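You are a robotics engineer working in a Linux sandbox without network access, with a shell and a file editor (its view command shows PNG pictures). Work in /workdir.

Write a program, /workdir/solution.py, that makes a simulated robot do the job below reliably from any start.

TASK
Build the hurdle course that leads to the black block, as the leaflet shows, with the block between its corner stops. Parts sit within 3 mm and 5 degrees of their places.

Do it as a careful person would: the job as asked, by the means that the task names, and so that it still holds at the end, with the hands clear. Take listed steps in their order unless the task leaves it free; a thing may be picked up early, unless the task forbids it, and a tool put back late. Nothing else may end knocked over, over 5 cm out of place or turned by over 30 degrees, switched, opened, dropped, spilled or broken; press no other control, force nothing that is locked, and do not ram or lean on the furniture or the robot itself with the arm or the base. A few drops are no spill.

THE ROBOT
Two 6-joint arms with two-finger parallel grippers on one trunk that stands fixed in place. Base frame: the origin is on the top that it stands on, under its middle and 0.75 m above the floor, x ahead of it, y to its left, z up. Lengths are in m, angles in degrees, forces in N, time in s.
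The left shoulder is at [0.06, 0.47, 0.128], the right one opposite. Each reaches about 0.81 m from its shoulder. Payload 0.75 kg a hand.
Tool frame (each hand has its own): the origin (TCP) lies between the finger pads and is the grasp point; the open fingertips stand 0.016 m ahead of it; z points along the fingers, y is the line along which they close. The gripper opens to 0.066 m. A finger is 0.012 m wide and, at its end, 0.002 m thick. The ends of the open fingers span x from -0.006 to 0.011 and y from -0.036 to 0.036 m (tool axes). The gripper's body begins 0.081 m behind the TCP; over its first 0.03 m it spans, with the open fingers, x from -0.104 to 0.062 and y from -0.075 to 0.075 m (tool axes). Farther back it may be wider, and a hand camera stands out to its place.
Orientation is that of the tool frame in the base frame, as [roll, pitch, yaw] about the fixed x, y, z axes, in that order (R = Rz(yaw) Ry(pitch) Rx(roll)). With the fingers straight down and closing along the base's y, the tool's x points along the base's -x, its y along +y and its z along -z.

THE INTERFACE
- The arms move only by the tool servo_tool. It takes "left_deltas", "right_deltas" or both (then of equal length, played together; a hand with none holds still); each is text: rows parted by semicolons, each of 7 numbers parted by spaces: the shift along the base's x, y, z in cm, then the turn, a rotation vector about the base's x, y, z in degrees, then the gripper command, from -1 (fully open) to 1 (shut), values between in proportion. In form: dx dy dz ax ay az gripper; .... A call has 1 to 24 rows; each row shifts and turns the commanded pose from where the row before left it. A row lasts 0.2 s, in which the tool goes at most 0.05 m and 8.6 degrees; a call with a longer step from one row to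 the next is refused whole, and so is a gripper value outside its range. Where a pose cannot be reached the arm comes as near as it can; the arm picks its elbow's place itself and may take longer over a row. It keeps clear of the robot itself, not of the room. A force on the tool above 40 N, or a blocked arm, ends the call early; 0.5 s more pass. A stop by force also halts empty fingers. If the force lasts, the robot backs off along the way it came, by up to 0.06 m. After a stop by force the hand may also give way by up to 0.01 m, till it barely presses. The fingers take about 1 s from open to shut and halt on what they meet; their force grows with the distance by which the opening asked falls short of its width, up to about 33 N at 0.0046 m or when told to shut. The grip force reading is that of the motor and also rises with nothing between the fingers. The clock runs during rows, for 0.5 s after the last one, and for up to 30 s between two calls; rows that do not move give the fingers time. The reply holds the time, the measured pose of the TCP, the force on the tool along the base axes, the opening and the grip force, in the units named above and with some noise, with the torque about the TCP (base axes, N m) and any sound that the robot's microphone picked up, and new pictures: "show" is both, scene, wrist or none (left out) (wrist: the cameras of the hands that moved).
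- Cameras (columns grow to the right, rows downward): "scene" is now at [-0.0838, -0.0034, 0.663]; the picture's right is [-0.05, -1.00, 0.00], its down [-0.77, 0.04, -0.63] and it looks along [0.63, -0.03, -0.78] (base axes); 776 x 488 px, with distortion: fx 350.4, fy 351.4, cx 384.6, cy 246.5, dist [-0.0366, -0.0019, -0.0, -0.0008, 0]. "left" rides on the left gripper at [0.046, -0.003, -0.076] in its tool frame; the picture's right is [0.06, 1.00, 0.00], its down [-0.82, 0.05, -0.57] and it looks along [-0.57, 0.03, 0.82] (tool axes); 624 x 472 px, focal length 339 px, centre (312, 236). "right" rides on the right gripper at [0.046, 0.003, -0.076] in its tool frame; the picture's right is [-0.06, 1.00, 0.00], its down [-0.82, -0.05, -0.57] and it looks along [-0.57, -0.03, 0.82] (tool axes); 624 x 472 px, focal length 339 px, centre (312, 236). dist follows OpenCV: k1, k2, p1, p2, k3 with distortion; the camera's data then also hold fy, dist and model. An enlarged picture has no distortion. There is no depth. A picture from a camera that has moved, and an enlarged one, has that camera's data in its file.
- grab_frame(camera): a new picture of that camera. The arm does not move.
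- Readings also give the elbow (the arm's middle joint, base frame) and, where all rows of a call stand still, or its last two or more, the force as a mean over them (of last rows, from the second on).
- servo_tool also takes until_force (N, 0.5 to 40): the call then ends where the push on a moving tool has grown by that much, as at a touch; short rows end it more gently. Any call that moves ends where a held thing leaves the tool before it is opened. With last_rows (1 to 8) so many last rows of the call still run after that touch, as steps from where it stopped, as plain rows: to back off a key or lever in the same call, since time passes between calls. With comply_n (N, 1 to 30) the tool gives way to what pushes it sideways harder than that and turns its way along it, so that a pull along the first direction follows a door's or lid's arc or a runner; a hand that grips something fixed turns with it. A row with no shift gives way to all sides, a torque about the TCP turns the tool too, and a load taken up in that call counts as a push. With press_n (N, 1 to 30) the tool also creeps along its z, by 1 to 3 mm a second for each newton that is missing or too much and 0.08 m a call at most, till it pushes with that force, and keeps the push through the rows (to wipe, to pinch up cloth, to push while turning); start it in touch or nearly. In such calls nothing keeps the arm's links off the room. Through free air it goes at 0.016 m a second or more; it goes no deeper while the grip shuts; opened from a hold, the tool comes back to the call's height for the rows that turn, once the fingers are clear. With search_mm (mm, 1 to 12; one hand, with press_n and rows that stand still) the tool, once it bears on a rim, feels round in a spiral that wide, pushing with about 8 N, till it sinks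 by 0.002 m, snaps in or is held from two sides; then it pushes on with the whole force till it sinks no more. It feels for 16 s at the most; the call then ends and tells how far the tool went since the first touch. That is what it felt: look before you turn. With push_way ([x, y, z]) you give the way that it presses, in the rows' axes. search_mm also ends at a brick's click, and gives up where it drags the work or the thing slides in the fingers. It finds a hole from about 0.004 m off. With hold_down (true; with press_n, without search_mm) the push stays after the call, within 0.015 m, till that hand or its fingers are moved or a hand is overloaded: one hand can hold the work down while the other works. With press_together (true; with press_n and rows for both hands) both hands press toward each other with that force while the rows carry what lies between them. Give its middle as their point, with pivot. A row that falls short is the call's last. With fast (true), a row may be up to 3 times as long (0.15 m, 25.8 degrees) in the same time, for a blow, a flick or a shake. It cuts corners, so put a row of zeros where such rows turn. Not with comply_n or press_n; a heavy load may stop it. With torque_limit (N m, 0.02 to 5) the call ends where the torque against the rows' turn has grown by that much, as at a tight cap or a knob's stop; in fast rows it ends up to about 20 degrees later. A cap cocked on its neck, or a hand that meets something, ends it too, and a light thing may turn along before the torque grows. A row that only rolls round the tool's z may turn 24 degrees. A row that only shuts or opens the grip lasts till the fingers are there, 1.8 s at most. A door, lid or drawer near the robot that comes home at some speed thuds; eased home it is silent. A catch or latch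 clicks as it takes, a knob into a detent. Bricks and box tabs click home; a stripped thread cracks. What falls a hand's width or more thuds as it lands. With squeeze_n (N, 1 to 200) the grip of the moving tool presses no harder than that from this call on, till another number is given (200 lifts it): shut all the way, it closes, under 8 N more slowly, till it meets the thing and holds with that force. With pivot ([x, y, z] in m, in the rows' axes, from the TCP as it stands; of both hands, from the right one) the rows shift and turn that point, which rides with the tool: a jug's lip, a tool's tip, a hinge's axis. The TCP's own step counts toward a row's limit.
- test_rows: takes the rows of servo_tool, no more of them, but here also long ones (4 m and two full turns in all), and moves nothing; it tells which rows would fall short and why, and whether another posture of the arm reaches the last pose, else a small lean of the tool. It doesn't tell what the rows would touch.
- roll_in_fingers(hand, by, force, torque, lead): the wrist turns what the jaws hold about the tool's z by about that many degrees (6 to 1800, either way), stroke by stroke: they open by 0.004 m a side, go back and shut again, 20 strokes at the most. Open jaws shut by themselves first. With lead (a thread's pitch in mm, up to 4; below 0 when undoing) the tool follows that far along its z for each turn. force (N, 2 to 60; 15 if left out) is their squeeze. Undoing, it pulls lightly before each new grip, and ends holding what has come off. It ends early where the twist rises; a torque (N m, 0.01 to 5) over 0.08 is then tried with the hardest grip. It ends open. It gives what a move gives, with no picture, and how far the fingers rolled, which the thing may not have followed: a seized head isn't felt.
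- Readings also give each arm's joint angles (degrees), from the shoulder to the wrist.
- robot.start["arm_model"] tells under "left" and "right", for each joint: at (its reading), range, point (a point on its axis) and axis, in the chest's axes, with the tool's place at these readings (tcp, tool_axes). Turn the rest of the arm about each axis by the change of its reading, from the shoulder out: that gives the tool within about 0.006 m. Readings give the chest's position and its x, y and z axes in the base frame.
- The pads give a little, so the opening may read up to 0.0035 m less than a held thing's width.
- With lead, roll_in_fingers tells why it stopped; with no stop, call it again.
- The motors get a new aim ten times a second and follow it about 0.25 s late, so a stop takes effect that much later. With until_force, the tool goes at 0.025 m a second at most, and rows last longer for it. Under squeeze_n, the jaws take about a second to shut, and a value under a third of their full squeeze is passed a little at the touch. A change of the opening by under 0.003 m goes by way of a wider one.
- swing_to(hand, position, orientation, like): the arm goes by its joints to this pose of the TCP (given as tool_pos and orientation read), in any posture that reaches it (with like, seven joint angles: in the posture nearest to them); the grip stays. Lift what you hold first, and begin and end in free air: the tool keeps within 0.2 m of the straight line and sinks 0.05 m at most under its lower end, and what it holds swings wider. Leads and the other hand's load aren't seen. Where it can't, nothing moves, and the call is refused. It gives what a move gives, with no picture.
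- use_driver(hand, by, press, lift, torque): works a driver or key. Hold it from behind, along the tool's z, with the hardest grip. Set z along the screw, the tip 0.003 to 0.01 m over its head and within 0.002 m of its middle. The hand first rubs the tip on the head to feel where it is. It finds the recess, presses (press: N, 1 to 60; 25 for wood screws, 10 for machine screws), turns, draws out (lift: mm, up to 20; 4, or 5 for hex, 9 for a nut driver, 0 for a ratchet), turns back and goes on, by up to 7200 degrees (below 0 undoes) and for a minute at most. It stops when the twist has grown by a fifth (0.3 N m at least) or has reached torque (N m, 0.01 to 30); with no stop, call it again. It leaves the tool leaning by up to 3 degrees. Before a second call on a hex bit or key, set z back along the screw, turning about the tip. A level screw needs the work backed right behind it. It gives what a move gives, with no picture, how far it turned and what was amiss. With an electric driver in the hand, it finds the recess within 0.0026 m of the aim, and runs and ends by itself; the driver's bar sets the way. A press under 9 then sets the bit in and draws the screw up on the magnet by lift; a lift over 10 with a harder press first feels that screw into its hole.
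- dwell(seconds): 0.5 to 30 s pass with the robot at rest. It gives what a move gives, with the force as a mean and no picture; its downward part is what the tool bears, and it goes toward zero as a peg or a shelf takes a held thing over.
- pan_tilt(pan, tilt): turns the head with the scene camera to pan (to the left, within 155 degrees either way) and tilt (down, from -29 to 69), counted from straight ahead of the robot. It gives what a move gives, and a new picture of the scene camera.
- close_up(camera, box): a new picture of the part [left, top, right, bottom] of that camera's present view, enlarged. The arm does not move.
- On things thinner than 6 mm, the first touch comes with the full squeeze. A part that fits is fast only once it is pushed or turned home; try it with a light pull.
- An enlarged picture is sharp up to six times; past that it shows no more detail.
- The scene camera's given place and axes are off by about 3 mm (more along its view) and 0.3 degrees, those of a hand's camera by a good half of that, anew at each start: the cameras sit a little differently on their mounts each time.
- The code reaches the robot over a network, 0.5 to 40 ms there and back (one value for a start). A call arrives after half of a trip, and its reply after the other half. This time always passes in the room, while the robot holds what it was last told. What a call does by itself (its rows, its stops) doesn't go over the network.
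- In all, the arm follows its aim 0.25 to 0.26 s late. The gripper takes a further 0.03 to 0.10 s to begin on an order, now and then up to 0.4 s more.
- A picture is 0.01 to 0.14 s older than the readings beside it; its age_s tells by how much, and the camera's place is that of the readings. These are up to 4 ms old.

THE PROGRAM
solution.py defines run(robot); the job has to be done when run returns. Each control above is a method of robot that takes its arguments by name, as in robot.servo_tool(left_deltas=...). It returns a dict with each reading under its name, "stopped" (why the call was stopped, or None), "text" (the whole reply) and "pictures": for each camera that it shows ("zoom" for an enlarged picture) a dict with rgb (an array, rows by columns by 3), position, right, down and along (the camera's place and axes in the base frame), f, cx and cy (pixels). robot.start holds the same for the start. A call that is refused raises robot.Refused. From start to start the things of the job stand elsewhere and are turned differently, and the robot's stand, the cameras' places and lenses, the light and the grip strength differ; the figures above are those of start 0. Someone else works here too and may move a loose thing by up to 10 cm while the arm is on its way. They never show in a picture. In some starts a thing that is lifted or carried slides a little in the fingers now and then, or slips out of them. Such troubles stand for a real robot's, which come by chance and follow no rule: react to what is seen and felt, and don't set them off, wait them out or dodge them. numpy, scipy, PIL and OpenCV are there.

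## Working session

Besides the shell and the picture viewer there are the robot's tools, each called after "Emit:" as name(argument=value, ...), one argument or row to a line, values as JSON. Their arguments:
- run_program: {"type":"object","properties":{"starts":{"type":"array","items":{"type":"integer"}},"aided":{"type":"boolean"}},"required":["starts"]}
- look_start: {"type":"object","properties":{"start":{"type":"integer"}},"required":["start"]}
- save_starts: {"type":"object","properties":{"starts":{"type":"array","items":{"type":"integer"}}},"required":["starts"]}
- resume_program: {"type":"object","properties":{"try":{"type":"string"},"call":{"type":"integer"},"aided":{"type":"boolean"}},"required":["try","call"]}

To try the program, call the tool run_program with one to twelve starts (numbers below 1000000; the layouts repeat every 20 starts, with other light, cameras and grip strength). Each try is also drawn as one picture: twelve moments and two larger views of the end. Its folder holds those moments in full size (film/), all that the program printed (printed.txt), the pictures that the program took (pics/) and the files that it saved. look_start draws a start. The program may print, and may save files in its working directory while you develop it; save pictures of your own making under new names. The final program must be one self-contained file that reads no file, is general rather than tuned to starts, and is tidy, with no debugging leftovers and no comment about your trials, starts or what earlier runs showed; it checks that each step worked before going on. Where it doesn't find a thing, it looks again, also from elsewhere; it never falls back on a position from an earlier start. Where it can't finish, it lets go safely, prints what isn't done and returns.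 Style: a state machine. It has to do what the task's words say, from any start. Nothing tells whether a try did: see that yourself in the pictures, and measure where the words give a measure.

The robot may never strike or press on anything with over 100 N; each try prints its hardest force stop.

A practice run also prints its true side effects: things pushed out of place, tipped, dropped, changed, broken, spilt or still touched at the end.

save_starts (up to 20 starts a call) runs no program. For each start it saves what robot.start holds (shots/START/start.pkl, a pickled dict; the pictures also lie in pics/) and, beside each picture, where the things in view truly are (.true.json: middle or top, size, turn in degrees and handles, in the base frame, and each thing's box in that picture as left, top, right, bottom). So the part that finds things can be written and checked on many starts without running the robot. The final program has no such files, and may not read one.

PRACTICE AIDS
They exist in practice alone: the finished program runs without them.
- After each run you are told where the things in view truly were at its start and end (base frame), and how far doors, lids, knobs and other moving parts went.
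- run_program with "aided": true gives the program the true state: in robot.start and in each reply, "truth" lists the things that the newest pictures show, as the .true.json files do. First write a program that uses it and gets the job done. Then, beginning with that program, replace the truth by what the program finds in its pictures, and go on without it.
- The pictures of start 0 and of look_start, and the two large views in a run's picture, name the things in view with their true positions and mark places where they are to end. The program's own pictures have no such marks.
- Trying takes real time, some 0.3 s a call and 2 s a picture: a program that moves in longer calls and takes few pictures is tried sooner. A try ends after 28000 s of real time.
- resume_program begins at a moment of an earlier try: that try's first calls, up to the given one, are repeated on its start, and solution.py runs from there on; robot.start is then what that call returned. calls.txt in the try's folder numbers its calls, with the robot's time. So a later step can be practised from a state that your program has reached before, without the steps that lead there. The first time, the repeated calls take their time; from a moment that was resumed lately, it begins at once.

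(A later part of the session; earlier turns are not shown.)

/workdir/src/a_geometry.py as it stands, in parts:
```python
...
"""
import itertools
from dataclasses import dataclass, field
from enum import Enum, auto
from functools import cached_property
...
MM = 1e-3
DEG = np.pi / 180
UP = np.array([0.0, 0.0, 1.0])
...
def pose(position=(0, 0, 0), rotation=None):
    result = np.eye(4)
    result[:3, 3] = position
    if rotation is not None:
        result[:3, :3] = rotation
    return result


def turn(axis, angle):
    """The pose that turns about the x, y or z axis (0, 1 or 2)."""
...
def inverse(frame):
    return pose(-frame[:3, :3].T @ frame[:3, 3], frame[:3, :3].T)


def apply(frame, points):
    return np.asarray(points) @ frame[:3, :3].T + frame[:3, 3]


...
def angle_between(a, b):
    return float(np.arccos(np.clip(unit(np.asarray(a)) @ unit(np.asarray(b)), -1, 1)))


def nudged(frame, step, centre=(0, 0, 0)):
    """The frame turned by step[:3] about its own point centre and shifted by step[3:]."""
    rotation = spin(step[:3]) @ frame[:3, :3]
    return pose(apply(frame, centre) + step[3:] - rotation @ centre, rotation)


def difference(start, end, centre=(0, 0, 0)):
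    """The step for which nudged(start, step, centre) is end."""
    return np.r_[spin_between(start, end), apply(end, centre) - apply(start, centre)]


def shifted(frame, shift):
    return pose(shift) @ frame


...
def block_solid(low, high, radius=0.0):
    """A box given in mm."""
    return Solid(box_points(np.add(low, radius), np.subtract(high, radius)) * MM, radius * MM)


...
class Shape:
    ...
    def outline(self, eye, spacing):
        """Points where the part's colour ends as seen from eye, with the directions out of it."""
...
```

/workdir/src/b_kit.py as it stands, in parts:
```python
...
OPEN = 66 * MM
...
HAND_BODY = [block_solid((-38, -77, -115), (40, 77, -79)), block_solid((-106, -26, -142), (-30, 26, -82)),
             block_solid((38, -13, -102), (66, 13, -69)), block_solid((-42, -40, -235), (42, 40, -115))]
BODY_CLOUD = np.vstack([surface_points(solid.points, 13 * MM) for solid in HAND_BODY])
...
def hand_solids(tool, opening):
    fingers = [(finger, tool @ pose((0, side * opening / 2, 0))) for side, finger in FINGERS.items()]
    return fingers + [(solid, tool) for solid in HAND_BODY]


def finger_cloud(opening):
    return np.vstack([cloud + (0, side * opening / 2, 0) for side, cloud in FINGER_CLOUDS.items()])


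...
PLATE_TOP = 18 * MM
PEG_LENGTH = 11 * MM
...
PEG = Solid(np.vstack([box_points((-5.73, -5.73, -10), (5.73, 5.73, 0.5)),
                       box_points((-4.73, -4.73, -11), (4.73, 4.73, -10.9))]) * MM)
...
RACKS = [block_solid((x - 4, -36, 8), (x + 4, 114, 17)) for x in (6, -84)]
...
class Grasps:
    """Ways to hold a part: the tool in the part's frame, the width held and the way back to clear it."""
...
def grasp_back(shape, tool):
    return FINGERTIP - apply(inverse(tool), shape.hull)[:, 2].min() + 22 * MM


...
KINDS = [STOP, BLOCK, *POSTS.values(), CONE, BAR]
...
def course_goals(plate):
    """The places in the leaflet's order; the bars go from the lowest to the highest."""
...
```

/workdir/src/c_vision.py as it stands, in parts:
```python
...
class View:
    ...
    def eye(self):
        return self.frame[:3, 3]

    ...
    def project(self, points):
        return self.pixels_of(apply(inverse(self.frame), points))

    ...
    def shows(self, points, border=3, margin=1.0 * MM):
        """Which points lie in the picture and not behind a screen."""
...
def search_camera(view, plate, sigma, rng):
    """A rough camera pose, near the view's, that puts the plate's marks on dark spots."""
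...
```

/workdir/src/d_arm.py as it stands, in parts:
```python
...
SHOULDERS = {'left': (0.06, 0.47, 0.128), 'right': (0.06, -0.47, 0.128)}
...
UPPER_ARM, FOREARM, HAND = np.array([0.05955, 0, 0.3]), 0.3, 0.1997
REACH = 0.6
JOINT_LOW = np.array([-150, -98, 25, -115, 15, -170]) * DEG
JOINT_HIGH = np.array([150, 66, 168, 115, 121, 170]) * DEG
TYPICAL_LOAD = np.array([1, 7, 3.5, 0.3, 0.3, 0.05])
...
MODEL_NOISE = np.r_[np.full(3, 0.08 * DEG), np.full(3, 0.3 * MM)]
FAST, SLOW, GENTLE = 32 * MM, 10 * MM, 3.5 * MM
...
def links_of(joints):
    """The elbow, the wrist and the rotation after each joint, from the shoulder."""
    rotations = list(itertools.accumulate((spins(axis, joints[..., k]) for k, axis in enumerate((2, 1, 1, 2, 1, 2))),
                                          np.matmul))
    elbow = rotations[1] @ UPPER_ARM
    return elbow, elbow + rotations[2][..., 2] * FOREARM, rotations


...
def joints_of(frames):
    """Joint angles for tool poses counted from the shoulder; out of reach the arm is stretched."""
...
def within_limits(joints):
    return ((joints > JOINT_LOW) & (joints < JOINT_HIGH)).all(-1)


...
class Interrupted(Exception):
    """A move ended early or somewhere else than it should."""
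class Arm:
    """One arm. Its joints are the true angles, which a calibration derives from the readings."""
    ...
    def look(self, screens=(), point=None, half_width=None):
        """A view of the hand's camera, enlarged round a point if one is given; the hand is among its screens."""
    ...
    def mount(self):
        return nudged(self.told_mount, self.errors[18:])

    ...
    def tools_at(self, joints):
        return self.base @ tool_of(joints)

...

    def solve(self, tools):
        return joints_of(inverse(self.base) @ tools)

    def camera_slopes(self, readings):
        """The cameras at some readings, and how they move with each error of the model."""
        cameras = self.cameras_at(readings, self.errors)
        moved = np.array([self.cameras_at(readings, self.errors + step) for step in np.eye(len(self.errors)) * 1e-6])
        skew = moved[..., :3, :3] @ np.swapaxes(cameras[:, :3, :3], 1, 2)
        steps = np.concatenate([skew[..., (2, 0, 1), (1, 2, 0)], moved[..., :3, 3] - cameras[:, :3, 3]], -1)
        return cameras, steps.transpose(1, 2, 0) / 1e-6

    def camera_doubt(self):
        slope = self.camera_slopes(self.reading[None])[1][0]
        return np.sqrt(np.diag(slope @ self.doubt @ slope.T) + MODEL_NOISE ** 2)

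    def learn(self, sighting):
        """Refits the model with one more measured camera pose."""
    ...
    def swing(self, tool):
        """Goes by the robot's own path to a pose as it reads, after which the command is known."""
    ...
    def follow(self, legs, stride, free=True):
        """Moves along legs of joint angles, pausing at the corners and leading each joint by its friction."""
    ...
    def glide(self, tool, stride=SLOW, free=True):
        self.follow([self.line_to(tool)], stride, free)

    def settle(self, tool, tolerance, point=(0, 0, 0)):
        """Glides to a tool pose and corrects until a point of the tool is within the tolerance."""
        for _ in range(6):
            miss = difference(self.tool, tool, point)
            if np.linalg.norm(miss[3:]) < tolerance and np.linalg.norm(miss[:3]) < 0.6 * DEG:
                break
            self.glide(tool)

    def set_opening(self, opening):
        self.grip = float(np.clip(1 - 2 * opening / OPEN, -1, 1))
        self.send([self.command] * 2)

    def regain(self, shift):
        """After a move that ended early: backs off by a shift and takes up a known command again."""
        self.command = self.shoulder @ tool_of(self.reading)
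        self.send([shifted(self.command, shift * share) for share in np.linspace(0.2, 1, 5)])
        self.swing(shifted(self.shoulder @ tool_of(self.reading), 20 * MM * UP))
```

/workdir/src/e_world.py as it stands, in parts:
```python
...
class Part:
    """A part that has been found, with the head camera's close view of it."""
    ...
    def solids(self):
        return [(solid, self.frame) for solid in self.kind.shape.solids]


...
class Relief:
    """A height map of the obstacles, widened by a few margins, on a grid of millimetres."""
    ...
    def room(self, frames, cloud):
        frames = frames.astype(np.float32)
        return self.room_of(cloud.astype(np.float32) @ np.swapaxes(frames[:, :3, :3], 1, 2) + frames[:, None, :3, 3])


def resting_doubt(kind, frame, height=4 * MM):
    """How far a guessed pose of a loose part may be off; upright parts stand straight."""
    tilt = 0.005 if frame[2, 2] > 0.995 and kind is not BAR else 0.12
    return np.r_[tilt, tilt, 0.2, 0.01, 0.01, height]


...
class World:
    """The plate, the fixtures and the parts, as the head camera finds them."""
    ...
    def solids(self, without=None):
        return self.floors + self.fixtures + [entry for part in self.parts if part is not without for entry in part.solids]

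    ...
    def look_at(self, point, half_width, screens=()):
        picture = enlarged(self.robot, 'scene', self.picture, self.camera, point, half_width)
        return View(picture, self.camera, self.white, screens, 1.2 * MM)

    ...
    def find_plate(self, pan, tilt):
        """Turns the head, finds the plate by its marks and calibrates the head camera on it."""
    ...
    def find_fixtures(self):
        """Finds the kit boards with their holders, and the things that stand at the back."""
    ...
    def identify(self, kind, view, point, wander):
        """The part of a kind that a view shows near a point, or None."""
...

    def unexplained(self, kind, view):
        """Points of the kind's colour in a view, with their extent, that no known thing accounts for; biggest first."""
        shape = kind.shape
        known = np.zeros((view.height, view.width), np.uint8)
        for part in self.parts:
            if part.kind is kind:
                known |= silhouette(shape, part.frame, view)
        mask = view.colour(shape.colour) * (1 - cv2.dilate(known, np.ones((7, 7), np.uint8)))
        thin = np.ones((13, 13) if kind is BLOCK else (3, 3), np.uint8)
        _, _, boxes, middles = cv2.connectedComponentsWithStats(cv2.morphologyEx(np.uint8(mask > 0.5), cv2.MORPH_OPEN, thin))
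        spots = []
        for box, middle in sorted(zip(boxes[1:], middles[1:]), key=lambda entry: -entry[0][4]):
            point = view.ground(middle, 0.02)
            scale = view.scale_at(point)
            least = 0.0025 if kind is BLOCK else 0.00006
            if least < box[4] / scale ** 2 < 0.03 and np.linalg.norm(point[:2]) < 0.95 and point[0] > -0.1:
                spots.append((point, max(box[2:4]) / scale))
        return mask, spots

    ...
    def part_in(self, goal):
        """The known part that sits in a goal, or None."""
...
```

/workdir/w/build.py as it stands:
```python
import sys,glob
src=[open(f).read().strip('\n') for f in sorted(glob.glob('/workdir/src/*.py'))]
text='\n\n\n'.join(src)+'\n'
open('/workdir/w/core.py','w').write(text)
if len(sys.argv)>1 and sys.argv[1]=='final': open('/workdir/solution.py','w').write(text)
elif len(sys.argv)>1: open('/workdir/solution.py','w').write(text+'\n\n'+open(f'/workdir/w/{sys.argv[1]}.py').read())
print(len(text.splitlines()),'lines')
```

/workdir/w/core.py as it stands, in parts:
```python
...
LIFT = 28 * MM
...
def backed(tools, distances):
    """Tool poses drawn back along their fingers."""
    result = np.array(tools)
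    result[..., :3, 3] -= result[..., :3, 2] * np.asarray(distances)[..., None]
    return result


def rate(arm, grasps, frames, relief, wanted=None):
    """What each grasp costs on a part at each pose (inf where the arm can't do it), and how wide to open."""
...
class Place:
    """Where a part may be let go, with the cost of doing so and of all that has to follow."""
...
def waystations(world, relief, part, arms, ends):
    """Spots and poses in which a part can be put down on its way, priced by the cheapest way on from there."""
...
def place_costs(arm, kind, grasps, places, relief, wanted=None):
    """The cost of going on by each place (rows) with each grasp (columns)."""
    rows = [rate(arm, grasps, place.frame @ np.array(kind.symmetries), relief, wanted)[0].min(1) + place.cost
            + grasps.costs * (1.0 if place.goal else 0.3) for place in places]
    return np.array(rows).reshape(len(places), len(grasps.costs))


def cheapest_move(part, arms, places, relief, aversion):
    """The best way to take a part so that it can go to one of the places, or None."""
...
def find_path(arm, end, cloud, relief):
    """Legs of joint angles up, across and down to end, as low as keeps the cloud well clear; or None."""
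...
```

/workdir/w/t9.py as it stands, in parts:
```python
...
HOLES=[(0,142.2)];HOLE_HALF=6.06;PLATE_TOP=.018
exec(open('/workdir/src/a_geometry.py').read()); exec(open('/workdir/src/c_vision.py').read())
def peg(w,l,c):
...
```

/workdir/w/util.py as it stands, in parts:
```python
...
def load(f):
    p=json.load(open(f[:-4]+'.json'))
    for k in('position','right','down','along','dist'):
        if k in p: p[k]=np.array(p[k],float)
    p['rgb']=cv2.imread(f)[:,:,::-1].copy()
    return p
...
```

```bash
cd /workdir && cat > src/g_job.py <<'E'
# ---------------------------------------------------------------- the job

class State(Enum):
    SET_UP = auto()
    CALIBRATE = auto()
    SURVEY = auto()
    CHOOSE = auto()
    SEARCH = auto()
    INSPECT = auto()
    GRASP = auto()
    CARRY = auto()
    PLACE = auto()
    RELEASE = auto()
    RECOVER = auto()
    FINISH = auto()
    DONE = auto()


def parking_pose(side):
    way = 1 if side == 'left' else -1
    return pose((0.1, 0.72 * way, 0.28)) @ turn(2, (180 + 60 * way) * DEG) @ turn(0, np.pi)


def looking_pose(arm, point, distance, slant, heading, lean):
    """The tool pose whose camera sees a point at a distance, slant off the fingers' direction."""
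    rotation = turn(2, heading) @ turn(1, np.pi - lean)
    ray = rotation[:3, :3] @ (-np.sin(slant), 0, np.cos(slant))
    return shifted(rotation, point - ray * distance - apply(rotation, arm.mount[:3, 3]))


def squared_up(held):
    """A part's pose in the tool frame once the fingers have centred it and lined it up with their pads."""
    return held


class Job:
    """The state machine. Each state's method does its step, checks it and returns the next state."""
    TRIES = 7

    def __init__(self, robot):
        self.robot, self.world = robot, World(robot)
        self.arms = [Arm(robot, side) for side in SHOULDERS]
        self.rng = np.random.default_rng(1)
        self.goals, self.given_up, self.tries = [], set(), Counter()
        self.move = self.place = self.held = None
        self.failed_tools, self.searched, self.looks = [], set(), 0
        self.state = State.SET_UP

    def run(self):
        while self.state is not State.DONE:
            self.state = self.step()

    def step(self):
        try:
            return getattr(self, self.state.name.lower())()
        except (Interrupted, self.robot.Refused) as trouble:
            print(f'{self.state.name.lower()} was interrupted: {trouble}')
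            self.tries['interruptions'] += 1
            return State.RECOVER if self.tries['interruptions'] < 40 else State.DONE

    # ---- helpers

    @property
    def arm(self):
        return self.move.arm

    @property
    def kind(self):
        return self.move.part.kind

    def open_goals(self):
        """The goals of the leaflet's first unfinished step."""
        left = [goal for goal in self.goals if goal.step not in self.given_up and not self.world.part_in(goal)]
        return [goal for goal in left if goal.step == left[0].step]

    def loose_parts(self, kind):
        seated = [self.world.part_in(goal) for goal in self.goals]
        return [part for part in self.world.parts if part.kind is kind and part not in seated]

    def travel(self, arm, tool, load=np.zeros((0, 3))):
        """Takes an arm to a tool pose over everything that is known to stand on the table."""
        end = arm.solve(tool)
        if abs(end - arm.joints).max() > 2 * DEG:
            cloud = np.vstack([BODY_CLOUD, finger_cloud(arm.opening), load])
            legs = find_path(arm, end, cloud, Relief(self.world.solids()))
            if legs is None:
                raise Interrupted('no free way')
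            arm.follow(legs, FAST)

    def park(self, arms):
        for arm in arms:
            if np.linalg.norm(arm.tool[:3, 3] - parking_pose(arm.side)[:3, 3]) > 0.03:
                self.travel(arm, parking_pose(arm.side))

    def sight(self, arm, screens):
        """Measures the hand camera's pose on the plate; gives the view and the sighting, if it is a good one."""
        view, doubt = arm.look(screens), arm.camera_doubt()
        model = view.frame
        if doubt[:3].max() > 0.4 * DEG or doubt[3:].max() > 2 * MM:
            view.frame = search_camera(view, self.world.plate, np.repeat([doubt[:3].max(), doubt[3:].max()], 3), self.rng)
            sighting = sight_plate([view], self.world.plate, doubt * 3)
        else:
            sighting = sight_plate([view], self.world.plate, doubt * 3)
        view.frame = model
        return view, sighting if sighting.match > 0.6 and sighting.count > 15 else None

    # ---- getting ready

    def set_up(self):
        for arm in self.arms:
            arm.swing(parking_pose(arm.side))
        if not any(self.world.find_plate(pan, tilt) for pan, tilt in ((0, 52), (0, 62), (25, 50), (-25, 50), (0, 40))):
            print('The course plate was not found.')
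            return State.DONE
        self.world.find_fixtures()
        self.goals = course_goals(self.world.plate)
        self.world.survey(self.goals)
        return State.CALIBRATE

    def calibration_poses(self, arm):
        """Safe poses, spread over the arm's range, from which its camera sees the plate."""
        uniform = self.rng.uniform
        tools = np.array([looking_pose(arm, apply(self.world.plate, (uniform(-0.03, 0.03), uniform(-0.1, 0.1), PLATE_TOP)),
                                       uniform(0.17, 0.42), uniform(18, 50) * DEG, uniform(-np.pi, np.pi),
                                       uniform(-25, 35) * DEG) for _ in range(1500)])
        joints = arm.solve(tools)
        able = within_limits(joints) & within_limits(arm.solve(shifted(tools, 0.03 * UP))) & (tools[:, 2, 3] < 0.24)
        cloud = np.vstack([BODY_CLOUD, finger_cloud(OPEN)])
        relief = Relief(self.world.solids())
        tools = tools[able][:400]
        for shift in np.array([(0, 0, -45), (20, 20, -20), (20, -20, -20), (-20, 20, -20), (-20, -20, -20)]) * MM:
            tools = tools[relief.room(shifted(tools, shift), cloud) == Relief.MARGINS[-1]]
        return tools

    def calibrate(self):
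        """Shows the plate to each hand's camera from the poses that tell the most about its arm."""
        for arm in self.arms:
            tools = self.calibration_poses(arm)
            for _ in range(min(16, len(tools))):
                if len(arm.sightings) >= 9:
                    break
                cameras, slopes = arm.camera_slopes(arm.solve(tools))
                distances = np.linalg.norm(cameras[:, :3, 3] - self.world.plate[:3, 3], axis=1)
                slopes = slopes / MODEL_NOISE[:, None] / np.maximum(1, distances / 0.25)[:, None, None] ** 2
                gain = np.linalg.slogdet(np.eye(6) + slopes @ arm.doubt @ np.swapaxes(slopes, 1, 2))[1]
                gain -= 0.3 * abs(arm.solve(tools) - arm.joints).max(1)
                if not arm.sightings:
                    gain = -abs(distances - 0.25) - abs(cameras[:, 2, 2] + 0.95)
                tool, tools = tools[gain.argmax()], np.delete(tools, gain.argmax(), 0)
                self.travel(arm, tool)
                _, sighting = self.sight(arm, self.world.solids()[1:])
                if sighting and sighting.count > 60:
                    arm.learn(sighting)
            self.park([arm])
            if len(arm.sightings) < 5:
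                print(f'The {arm.side} arm could not be calibrated.')
                self.arms = [other for other in self.arms if other is not arm]
        return State.CHOOSE

    # ---- deciding

    def survey(self):
        self.park(self.arms)
        self.world.survey(self.goals)
        return State.CHOOSE

    def aversion(self, arm, tools):
        """Extra cost for grasps like those that have failed."""
        costs = np.zeros(tools.shape[:-2])
        for failed in self.failed_tools:
            costs += 2.0 * ((np.linalg.norm(tools[..., :3, 3] - failed[:3, 3], axis=-1) < 12 * MM)
                            & ((tools[..., :3, :3] * failed[:3, :3]).sum((-1, -2)) > 1 + 2 * np.cos(25 * DEG)))
        return costs

    def plan(self, parts, goals, aversion):
        """The cheapest move of one of the parts toward a goal, by way of a regrasp where that is better."""
        ends = [Place(goal.frame, 0.0, goal) for goal in goals]
        reliefs = {part: Relief(self.world.solids(without=part)) for part in parts}
        moves = [cheapest_move(part, self.arms, ends, reliefs[part], aversion) for part in parts]
        if not any(move and move.cost < 8 for move in moves):
            moves += [cheapest_move(part, self.arms, ends + waystations(self.world, reliefs[part], part, self.arms, ends),
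                                    reliefs[part], aversion) for part in parts]
        return min(filter(None, moves), key=lambda move: move.cost, default=None)

    def choose(self):
        goals = self.open_goals()
        if not goals:
            return State.FINISH
        step, kind = goals[0].step, goals[0].kind
        self.tries[step] += 1
        if self.tries[step] > self.TRIES * kind.count:
            self.given_up.add(step)
            return State.CHOOSE
        self.move, self.looks = self.plan(self.loose_parts(kind), goals, self.aversion), 0
        return State.INSPECT if self.move else State.SEARCH

    def search(self):
        self.given_up.add(self.open_goals()[0].step)
        return State.CHOOSE

    # ---- taking a part

    def inspect(self):
        """Hovers over the part, measures it with the hand's camera and plans the grasp anew."""
        arm, part = self.arm, self.move.part
        self.park(other for other in self.arms if other is not arm)
        if arm.opening < OPEN - 3 * MM:
            arm.set_opening(OPEN)
        self.travel(arm, backed(self.move.tool, self.kind.grasps.backs[self.move.grasp]))
        view = arm.look(self.world.solids(without=part), part.centre, self.kind.shape.size + 12 * MM)
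        if not self.world.remeasure(part, view):
            print(f'The {self.kind.name} is not where it was.')
            self.world.parts.remove(part)
            return State.SURVEY
        here = self.move.tool

        def aversion(other, tools):
            turned = (tools[..., :3, :3] * here[:3, :3]).sum((-1, -2)) < 1 + 2 * np.cos(15 * DEG)
            return self.aversion(other, tools) + 1.0 * turned + 2.0 * (other is not arm)

        move = cheapest_move(part, self.arms, self.move.places, Relief(self.world.solids(without=part)), aversion)
        if move is None or move.cost > self.move.cost + 3:
            move = self.plan([part], self.open_goals(), aversion)
        if move is None:
            return State.SURVEY
        self.move, self.looks = move, self.looks + 1
        step = difference(here, move.tool)
        if move.arm is arm and np.linalg.norm(step[:3]) < 22 * DEG and np.linalg.norm(step[3:]) < 12 * MM:
            return State.GRASP
        return State.INSPECT if self.looks < 4 else State.SURVEY

    def grasp(self):
        arm, move, grasps = self.arm, self.move, self.kind.grasps
        width, back = grasps.widths[move.grasp], grasps.backs[move.grasp]
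        arm.grip = 1 - 2 * move.opening / OPEN
        arm.glide(backed(move.tool, back))
        arm.settle(backed(move.tool, back - 18 * MM), 1.0 * MM)
        arm.glide(move.tool, free=False)
        if np.linalg.norm(arm.tool[:3, 3] - move.tool[:3, 3]) < 4.5 * MM:
            arm.settle(move.tool, 0.6 * MM)
            arm.set_opening(0)
        if not width - 5 * MM < arm.opening < width + 2.5 * MM:
            print(f'The fingers did not get hold of the {self.kind.name}.')
            self.failed_tools.append(move.tool)
            arm.set_opening(move.opening)
            arm.glide(backed(arm.tool, back), free=False)
            self.world.parts.remove(move.part)
            return State.SURVEY
        self.held = self.squared_up(inverse(arm.tool) @ move.part.frame)
        self.world.parts.remove(move.part)
        arm.glide(shifted(arm.tool, LIFT * UP), GENTLE, free=False)
        return State.CARRY

    def squared_up(self, held):
        """A part's pose in the tool frame after the fingers have centred it and lined it up with their pads."""
        planned = inverse(self.move.tool) @ self.move.part.frame
        step = difference(planned, held, apply(inverse(planned), (0, 0, 0)))
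        return nudged(planned, step * (0, 1, 0, 1, 0, 1), apply(inverse(planned), (0, 0, 0)))

    def holds(self):
        return self.arm.opening > self.kind.grasps.widths[self.move.grasp] - 6 * MM

    def measure_held(self):
        """Updates where the part sits in the hand, from the hand's camera and the head's."""
        arm, shape = self.arm, self.kind.shape
        centre = apply(arm.tool @ self.held, shape.centre)
        near = arm.look((), centre, shape.size + 5 * MM)
        far = self.world.look_at(centre, shape.size * 1.2)
        into = inverse(arm.tool)
        fingers = hand_solids(np.eye(4), self.kind.grasps.widths[self.move.grasp] + 2.6 * MM)
        around = [(solid, into @ frame) for solid, frame in self.world.solids()]
        near.frame, near.screens, near.slack = arm.mount, fingers[:2] + around, 0.1 * MM
        far.frame, far.screens, far.slack = into @ far.frame, fingers + around + arm.link_solids(into), 1.0 * MM
        doubt = np.r_[0.7 * DEG, 4 * DEG, 0.7 * DEG, 2 * MM, 0.8 * MM, 2 * MM]
        fit = fit_part(shape, self.held, [near, far], doubt)
        if fit.match < 0.6:
            pivot = apply(inverse(self.held), (0, 0, 0))
            guesses = [nudged(self.held, np.r_[0, tilt * DEG, 0, x * MM, 0, z * MM], pivot)
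                       for tilt in (-14, 0, 14) for x in (-7, 0, 7) for z in (-6, 0, 6, 12)]
            fits = [fit_part(shape, guess, [near, far], doubt * (1, 2, 1, 2, 1, 2)) for guess in guesses]
            fit = max([fit] + fits, key=lambda other: other.match * other.count ** 0.3)
        if fit.match > 0.45:
            self.held = fit.frame
        return fit

    # ---- putting it down

    def carry(self):
        """Picks the best place for the part as it is held and takes it there."""
        arm, kind = self.arm, self.kind
        if not self.holds():
            raise Interrupted(f'the {kind.name} slipped out')
        self.measure_held()
        relief = Relief(self.world.solids())
        tool = inverse(self.held)
        grasp = Grasps(tool[None], kind.grasps.widths[[self.move.grasp]], np.array([grasp_back(kind.shape, tool)]), np.zeros(1))
        places = self.move.places + [Place(self.move.part.frame, 50.0, None, self.move.part.frame)]
        costs = place_costs(arm, kind, grasp, places, relief)[:, 0]
        place = places[costs.argmin() if np.isfinite(costs.min()) else -1]
        frames = place.frame @ np.array(kind.symmetries)
        costs, openings = rate(arm, grasp, frames, relief)
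        twin = costs[0].argmin()
        self.place = Place(frames[twin], 0.0, place.goal, place.settled)
        self.release_opening = max(openings[0, twin], grasp.widths[0] + 7 * MM)
        self.travel(arm, shifted(self.place.frame @ tool, LIFT * UP), apply(self.held, kind.shape.cloud))
        return State.PLACE

    def aim(self):
        """The tool pose, as the arm's model counts, that puts the part in its place; None if the part is gone."""
        arm = self.arm
        if not self.holds():
            raise Interrupted(f'the {self.kind.name} slipped out')
        self.measure_held()
        target = self.place.frame @ inverse(self.held)
        if self.place.goal:
            screens = self.world.solids()[1:] + [(solid, arm.tool @ self.held) for solid in self.kind.shape.solids]
            view = arm.look(screens)
            sighting = sight_plate([view], self.world.plate, np.r_[np.full(3, 0.15 * DEG), np.full(3, 0.8 * MM)], (6, 4, 2, 2))
            if sighting.match > 0.5 and sighting.count > 8:
                target = view.frame @ inverse(sighting.frame) @ target
        return target

    def place_part(self):
        arm, kind = self.arm, self.kind
        above = (kind.sinks if self.place.goal else 0) + 3 * MM
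        for attempt in range(4):
            target = self.aim()
            foot = apply(self.held, (0, 0, -PEG_LENGTH if kind.sinks == PEG_LENGTH else 0))
            arm.settle(shifted(target, above * UP), 0.4 * MM, foot)
            target = self.aim()
            arm.settle(shifted(target, above * UP), 0.3 * MM, foot)
            arm.glide(shifted(target, (-1.0 if self.place.goal else 0) * MM * UP), GENTLE, free=False)
            short = arm.tool[2, 3] - target[2, 3]
            self.log('short', short / MM, difference(arm.tool, target, foot))
            if short < 1.5 * MM or not self.place.goal:
                return State.RELEASE
            arm.glide(shifted(target, (above + 6 * MM) * UP), GENTLE, free=False)
        return State.RELEASE

    def release(self):
        arm, kind, place = self.arm, self.kind, self.place
        back = grasp_back(kind.shape, inverse(self.held))
        arm.set_opening(self.release_opening)
        self.held = None
        part = Part(kind, place.frame if place.goal else place.settled)
        self.world.parts.append(part)
        arm.glide(backed(arm.tool, back), SLOW, free=False)
        arm.set_opening(OPEN)
        if place.goal:
            _, sighting = self.sight(arm, self.world.solids()[1:])
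            if sighting:
                arm.learn(sighting)
            view = arm.look(self.world.solids(without=part), part.centre, kind.shape.size + 8 * MM)
            fit = fit_part(kind.shape, part.frame, [view], np.r_[0.05, 0.05, 0.1, 0.003, 0.003, 0.003])
            self.log('check', fit.match, fit.count, difference(part.frame, fit.frame, kind.shape.centre))
            if fit.match < 0.5:
                self.world.parts.remove(part)
        else:
            self.world.parts.remove(part)
        return State.SURVEY

    def log(self, *words):
        pass

    def recover(self):
        for arm in self.arms:
            if arm.command is None:
                arm.regain(20 * MM * UP)
        if self.held is not None and self.holds():
            return State.CARRY
        self.held = None
        for arm in self.arms:
            if arm.opening < 5 * MM:
                arm.set_opening(OPEN)
        return State.SURVEY if self.goals else State.SET_UP

    def finish(self):
        self.park(self.arms)
        for goal in self.goals:
            if not self.world.part_in(goal):
                print(f'Not done: {goal.name}.')
        return State.DONE


def run(robot):
    Job(robot).run()
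E
python - <<'E'
s=open('/workdir/src/g_job.py').read()
a=s.index("def squared_up(held):"); b=s.index("class Job:")
s=s[:a]+s[b:]
s=s.replace("    PLACE = auto()\n","    SEAT = auto()\n").replace("State.PLACE","State.SEAT").replace("def place_part(self)","def seat(self)")
open('/workdir/src/g_job.py','w').write(s)
s=open('/workdir/src/a_geometry.py').read()
s=s.replace("import itertools\n","import itertools\nfrom collections import Counter\n")
open('/workdir/src/a_geometry.py','w').write(s)
s=open('/workdir/src/d_arm.py').read()
s=s.replace('''    def solve(self, tools):''','''    def link_solids(self, into):
        """The upper arm and the forearm as they stand, in the frame into which a pose leads."""
        elbow, _, rotations = links_of(self.joints)
        return [(LINK, into @ self.base @ frame) for frame in (pose(rotation=rotations[1]), pose(elbow, rotations[2]))]

    def solve(self, tools):''')
s=s.replace("REACH = 0.6\n","REACH = 0.6\nLINK = block_solid((-50, -50, -40), (65, 50, 345))\n")
open('/workdir/src/d_arm.py','w').write(s)
s=open('/workdir/src/e_world.py').read()
s=s.replace('''    def unexplained(self, kind, view):''','''    def remeasure(self, part, view):
        """Refines a part's pose with a close view from the hand; False if that doesn't show the part."""
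        kind, shape = part.kind, part.kind.shape
        fit = fit_part(shape, part.frame, [view], resting_doubt(kind, part.frame, 1.5 * MM), (6, 4, 3, 2, 1.2, 0.8, 0.6))
        if fit.match < 0.8:
            other = self.identify(kind, view, part.centre, 0.02)
            if other:
                other = fit_part(shape, other.frame, [view], resting_doubt(kind, other.frame, 1.5 * MM))
                fit = other if other.match > fit.match + 0.08 else fit
        if fit.match < 0.45 or fit.count < 20:
            return False
        if part.view is not None:
            both = fit_part(shape, fit.frame, [view, part.view], resting_doubt(kind, fit.frame, 1.5 * MM))
            fit = both if both.matches[0] > fit.match - 0.1 and both.matches[1] > 0.5 else fit
        part.frame = fit.frame
        return True

    def unexplained(self, kind, view):''')
open('/workdir/src/e_world.py','w').write(s)
E
cat > w/dev.py <<'E'
# ======== development harness (not part of the final program)
import pickle, time, os, sys, traceback, json
np.set_printoptions(precision=2, suppress=True, linewidth=200)
CFG = json.load(open('/workdir/w/cfg.json'))
LOGF = None
def log(*w):
    LOGF.write('[%4d %4.0f] ' % (REC.n, time.time() - T0) + ' '.join('%.2f' % x if isinstance(x, (float, np.floating)) else str(x) for x in w) + '\n'); LOGF.flush()
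def fmt(d): return 'rot%s mm%s' % (np.round(d[:3] / DEG, 1), np.round(d[3:] / MM, 1))
class Rec:
    def __init__(s, robot):
        s.robot, s.Refused, s.start, s.n, s.truth, s.calls = robot, robot.Refused, robot.start, 0, [], []
    def __getattr__(s, name):
        f = getattr(s.robot, name)
        def call(**k):
            r = f(**k); s.n += 1
            if r.get('truth'): s.truth = r['truth']
            s.calls.append((s.n, name, k, {a: b for a, b in r.items() if a != 'pictures'}))
            if r.get('stopped'): log('STOPPED', r['stopped'])
            if 'sound' in r.get('text', '').lower(): log('SOUND', [l for l in r['text'].split('\n') if 'sound' in l.lower()])
            return r
        return call
class Pick(pickle.Pickler):
    def persistent_id(s, o):
        if o is REC: return 'robot'
        if isinstance(o, Kind): return 'kind:' + o.name
        if isinstance(o, Solid):
            for n, L in SHARED.items():
                for i, x in enumerate(L):
                    if x is o: return 'solid:%s:%d' % (n, i)
        if isinstance(o, State): return 'state:' + o.name
    def reducer_override(s, o):
        if isinstance(o, type) and o.__name__ in globals() and globals()[o.__name__] is o and o.__module__ == Job.__module__: return (str, ('cls:' + o.__name__,)) if False else NotImplemented
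        return NotImplemented
SHARED = {'racks': RACKS, 'body': HAND_BODY, 'peg': [PEG]}
CLASSES = (Job, World, Arm, Part, Move, Place, Goal, View, Solid, Grasps, Fit)
def freeze(o, memo):
    if o is REC: return ('@robot',)
    if isinstance(o, Kind): return ('@kind', o.name)
    if isinstance(o, State): return ('@state', o.name)
    if isinstance(o, Solid):
        for n, L in SHARED.items():
            for i, x in enumerate(L):
                if x is o: return ('@solid', n, i)
    if isinstance(o, CLASSES):
        if id(o) not in memo:
            memo[id(o)] = d = {'@cls': type(o).__name__}
            for k, v in o.__dict__.items():
                if isinstance(o, View) and k in ('maps', 'grey'): v = {}
                if isinstance(o, View) and k == 'grey': continue
                if isinstance(o, View) and k == 'rgb': v = (v * 128).clip(0, 255).astype('u1')
                d[k] = freeze(v, memo)
        return memo[id(o)]
    if isinstance(o, Counter): return o
    if isinstance(o, (list, tuple, set)): return type(o)(freeze(x, memo) for x in o)
    if isinstance(o, dict): return {k: freeze(v, memo) for k, v in o.items()}
    return o
def thaw(o, memo):
    if isinstance(o, tuple) and o and isinstance(o[0], str) and o[0].startswith('@'):
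        return REC if o[0] == '@robot' else next(k for k in KINDS if k.name == o[1]) if o[0] == '@kind' else State[o[1]] if o[0] == '@state' else SHARED[o[1]][o[2]]
    if isinstance(o, dict) and '@cls' in o:
        if id(o) not in memo:
            memo[id(o)] = x = object.__new__(globals()[o['@cls']])
            for k, v in o.items():
                if k != '@cls': x.__dict__[k] = thaw(v, memo)
            if o['@cls'] == 'View': x.rgb = x.rgb.astype('f4') / 128
        return memo[id(o)]
    if isinstance(o, Counter): return o
    if isinstance(o, (list, tuple, set)): return type(o)(thaw(x, memo) for x in o)
    if isinstance(o, dict): return {k: thaw(v, memo) for k, v in o.items()}
    return o
def draw_fit(name, shape, frame, views):
    ims = []
    for v in views:
        im = (np.sqrt(v.rgb[:, :, ::-1].clip(0)) * 220).clip(0, 255).astype('u1').copy()
        pts, _ = shape.outline(apply(inverse(frame), v.eye), max(1.0 * MM, shape.size / 40)); P = apply(frame, pts); ok = v.shows(P)
        for u, k in zip(v.project(P).clip(-9e3, 9e3), ok): cv2.circle(im, (int(u[0] * 16), int(u[1] * 16)), 18, (0, 255, 0) if k else (255, 0, 255), -1, cv2.LINE_AA, 4)
        ims.append(cv2.resize(im, None, fx=400 / im.shape[0], fy=400 / im.shape[0], interpolation=cv2.INTER_AREA)[:400])
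    cv2.imwrite('dbg/%04d_%s.jpg' % (REC.n, name), np.hstack(ims))
def truth_gap(kind, frame, job):
    T = [t for t in REC.truth if 'centre' in t and t['name'].split()[-1] == kind.name.split()[-1]]
    if not T: return ''
    off = np.r_[job.world.plate[:2, 3] - (np.round((job.world.plate[:2, 3] - [.03, 0]) / .05) * .05 + [.03, 0]), 0]
    c = apply(frame, kind.shape.centre) - off; t = min(T, key=lambda t: np.linalg.norm(c - t['centre']))
    return 'truth e=%s tilt %.0f/%s yaw %.1f/%s' % (np.round((c - t['centre']) / MM, 1), angle_between(frame[:3, 2], UP) / DEG, t['tilt'], np.arctan2(frame[1, 0], frame[0, 0]) / DEG, t['yaw'])
_fit_part = fit_part
LASTFIT = {}
def fit_part(shape, guess, views, *a, **k):
    f = _fit_part(shape, guess, views, *a, **k); LASTFIT['views'] = views; LASTFIT['fit'] = f; return f
def wrap(cls, name):
    def deco(g):
        old = getattr(cls, name)
        setattr(cls, name, lambda self, *a, **k: g(self, old, *a, **k))
    return deco
Job.log = lambda s, *w: log(*[fmt(x) if isinstance(x, np.ndarray) and x.shape == (6,) else x for x in w])
@wrap(Arm, 'learn')
def _(s, old, sighting):
    d = difference(s.tool @ s.mount, sighting.frame); old(s, sighting)
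    log('  learn', s.side, sighting.count, sighting.match, 'before', fmt(d), 'after', fmt(difference(s.tool @ s.mount, sighting.frame)))
@wrap(Arm, 'follow')
def _(s, old, legs, stride, free=True):
    try: old(s, legs, stride, free)
    finally:
        r = REC.calls[-1][3]; end = np.atleast_2d(legs[-1])[-1]
        MOVES.append((REC.n, s.side, s.reading.copy(), s.way.copy(), None if s.command is None else joints_of(inverse(s.shoulder) @ s.command), free, stride, end - s.joints))
        if CFG.get('moves'): log('    move', s.side[0], 'str%.0f' % (stride / MM), 'miss', fmt(difference(s.tools_at(end), s.tool)), 'F', np.array(r.get(s.side + '_wrist_force')), 'w', s.opening / MM)
MOVES = []
@wrap(World, 'remeasure')
def _(s, old, part, view):
    before = part.frame; ok = old(s, part, view); f = LASTFIT['fit']
    log('  remeasure', ok, f.matches and np.array(f.matches), f.count, fmt(difference(before, part.frame, part.kind.shape.centre)), truth_gap(part.kind, part.frame, JOB))
    draw_fit('pre', part.kind.shape, part.frame, [view] + ([part.view] if part.view else [])); return ok
@wrap(Job, 'measure_held')
def _(s, old, *a):
    before = s.held; f = old(s, *a)
    log('  held', np.array(f.matches), f.count, fmt(difference(before, s.held, s.kind.shape.centre)), 'sd', fmt(f.spread), truth_gap(s.kind, s.arm.tool @ s.held, s))
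    draw_fit('held', s.kind.shape, s.held, LASTFIT['views']); return f
_sight_plate = sight_plate
def sight_plate(views, plate, *a, **k):
    g = _sight_plate(views, plate, *a, **k)
    if JOB.state is not State.CALIBRATE or g.match < 0.7: log('  sight', g.count, g.match, fmt(difference(views[0].frame, g.frame)))
    return g
_print = print
def print(*a, **k):
    log('PRINT', *a); _print(*a, **k)
def run(robot):
    global REC, LOGF, T0, JOB
    os.makedirs('dbg', exist_ok=True); os.makedirs('st', exist_ok=True); LOGF = open('log.txt', 'w'); T0 = time.time(); REC = Rec(robot)
    if CFG.get('resume'):
        d = pickle.load(open(CFG['resume'], 'rb')); REC.start = d['start']; REC.n = d['n']; JOB = thaw(d['job'], {})
    else: JOB = Job(REC)
    steps = 0
    try:
        while JOB.state is not State.DONE:
            st = JOB.state
            if st in (State.CHOOSE, State.CARRY, State.SEAT) and CFG.get('save', 1):
                pickle.dump(dict(job=freeze(JOB, {}), start=REC.start, n=REC.n), open('st/%04d_%s.pkl' % (REC.n, st.name), 'wb'))
            if st is State.CHOOSE:
                done = sum(bool(JOB.world.part_in(g)) for g in JOB.goals); log('== done', done, 'known', len(JOB.world.parts))
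                if done >= CFG.get('until', 99): break
            if 'hook' in globals() and hook(JOB): break
            JOB.state = JOB.step()
            m = JOB.move; note = ''
            if st in (State.CHOOSE, State.INSPECT) and m: note = '%s %s cost %.1f w%.0f open %.0f lean %.0f at %s' % (m.part.kind.name, m.arm.side, m.cost, m.part.kind.grasps.widths[m.grasp] / MM, m.opening / MM, angle_between(m.tool[:3, 2], -UP) / DEG, np.round(m.tool[:3, 3] / MM))
            if st is State.CARRY and JOB.place: note = '%s lean %.0f' % (JOB.place.goal.name if JOB.place.goal else 'spot %s' % np.round(JOB.place.frame[:3, 3] / MM), angle_between(JOB.arm.tool[:3, 2], -UP) / DEG)
            log(st.name, '->', JOB.state.name, note)
            if time.time() - T0 > CFG.get('seconds', 3000): break
    except Exception:
        log(traceback.format_exc()); raise
    finally:
        pickle.dump(dict(moves=MOVES, calls=REC.calls), open('calls.pkl', 'wb'))
E
echo '{"until":2,"moves":1}' > w/cfg.json; python w/build.py dev; df -h /workdir | tail -1; rm w/obs.pkl
```

```text
1930 lines
/dev/vda        252G  2.6G   79G   4% /
```

Emit:
run_program(
  starts=[4],
  aided=true,
)

```text
start 4: the program ran to its end; ended at 233 s after 167 calls; force stops 0; side effects: none; picture: runs/008_start4/film.png
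truly, at the start (base frame, m): corner stop middle [0.418, -0.243, 0.023], turned -90.0 degrees; corner stop middle [0.418, -0.306, 0.023], turned -90.0 degrees; corner stop middle [0.418, -0.37, 0.023], turned -90.0 degrees; corner stop middle [0.418, -0.433, 0.023], turned -90.0 degrees; block middle [0.441, -0.062, 0.038], turned -76.0 degrees; hurdle post middle [0.413, 0.449, 0.067], turned -90.0 degrees; hurdle post middle [0.343, 0.449, 0.067], turned -90.0 degrees; striped bar middle [0.284, -0.453, 0.014], turned -164.0 degrees; hurdle post middle [0.413, 0.364, 0.053], turned -90.0 degrees; hurdle post middle [0.343, 0.364, 0.053], turned -90.0 degrees; striped bar middle [0.387, -0.172, 0.006], turned -78.0 degrees; hurdle post middle [0.412, 0.069, 0.03], turned 53.0 degrees; hurdle post middle [0.287, 0.395, 0.038], turned -158.0 degrees; striped bar middle [0.275, -0.255, 0.014], turned -178.0 degrees; start cone middle [0.353, -0.464, 0.031], turned 133.0 degrees; course plate middle [0.28, 0.0, 0.009], turned -90.0 degrees
truly, at the end (base frame, m): corner stop middle [0.229, -0.083, 0.021], turned -90.0 degrees; corner stop middle [0.418, -0.306, 0.023], turned -90.0 degrees; corner stop middle [0.418, -0.37, 0.023], turned -90.0 degrees; corner stop middle [0.229, -0.133, 0.021], turned 1.0 degrees; block middle [0.441, -0.062, 0.038], turned -76.0 degrees; hurdle post middle [0.413, 0.449, 0.067], turned -90.0 degrees; hurdle post middle [0.343, 0.449, 0.067], turned -90.0 degrees; striped bar middle [0.284, -0.453, 0.014], turned -164.0 degrees; hurdle post middle [0.413, 0.364, 0.053], turned -90.0 degrees; hurdle post middle [0.343, 0.364, 0.053], turned -90.0 degrees; striped bar middle [0.387, -0.172, 0.006], turned -78.0 degrees; hurdle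 post middle [0.412, 0.069, 0.03], turned 53.0 degrees; hurdle post middle [0.287, 0.395, 0.038], turned -158.0 degrees; striped bar middle [0.275, -0.255, 0.014], turned -178.0 degrees; start cone middle [0.353, -0.464, 0.031], turned 133.0 degrees
truly, parts that move: cardboard flap turns from 0 (shut) to 150 (open) degrees: -0 at the start, -0 to -0 on the way, -0 at the end
```

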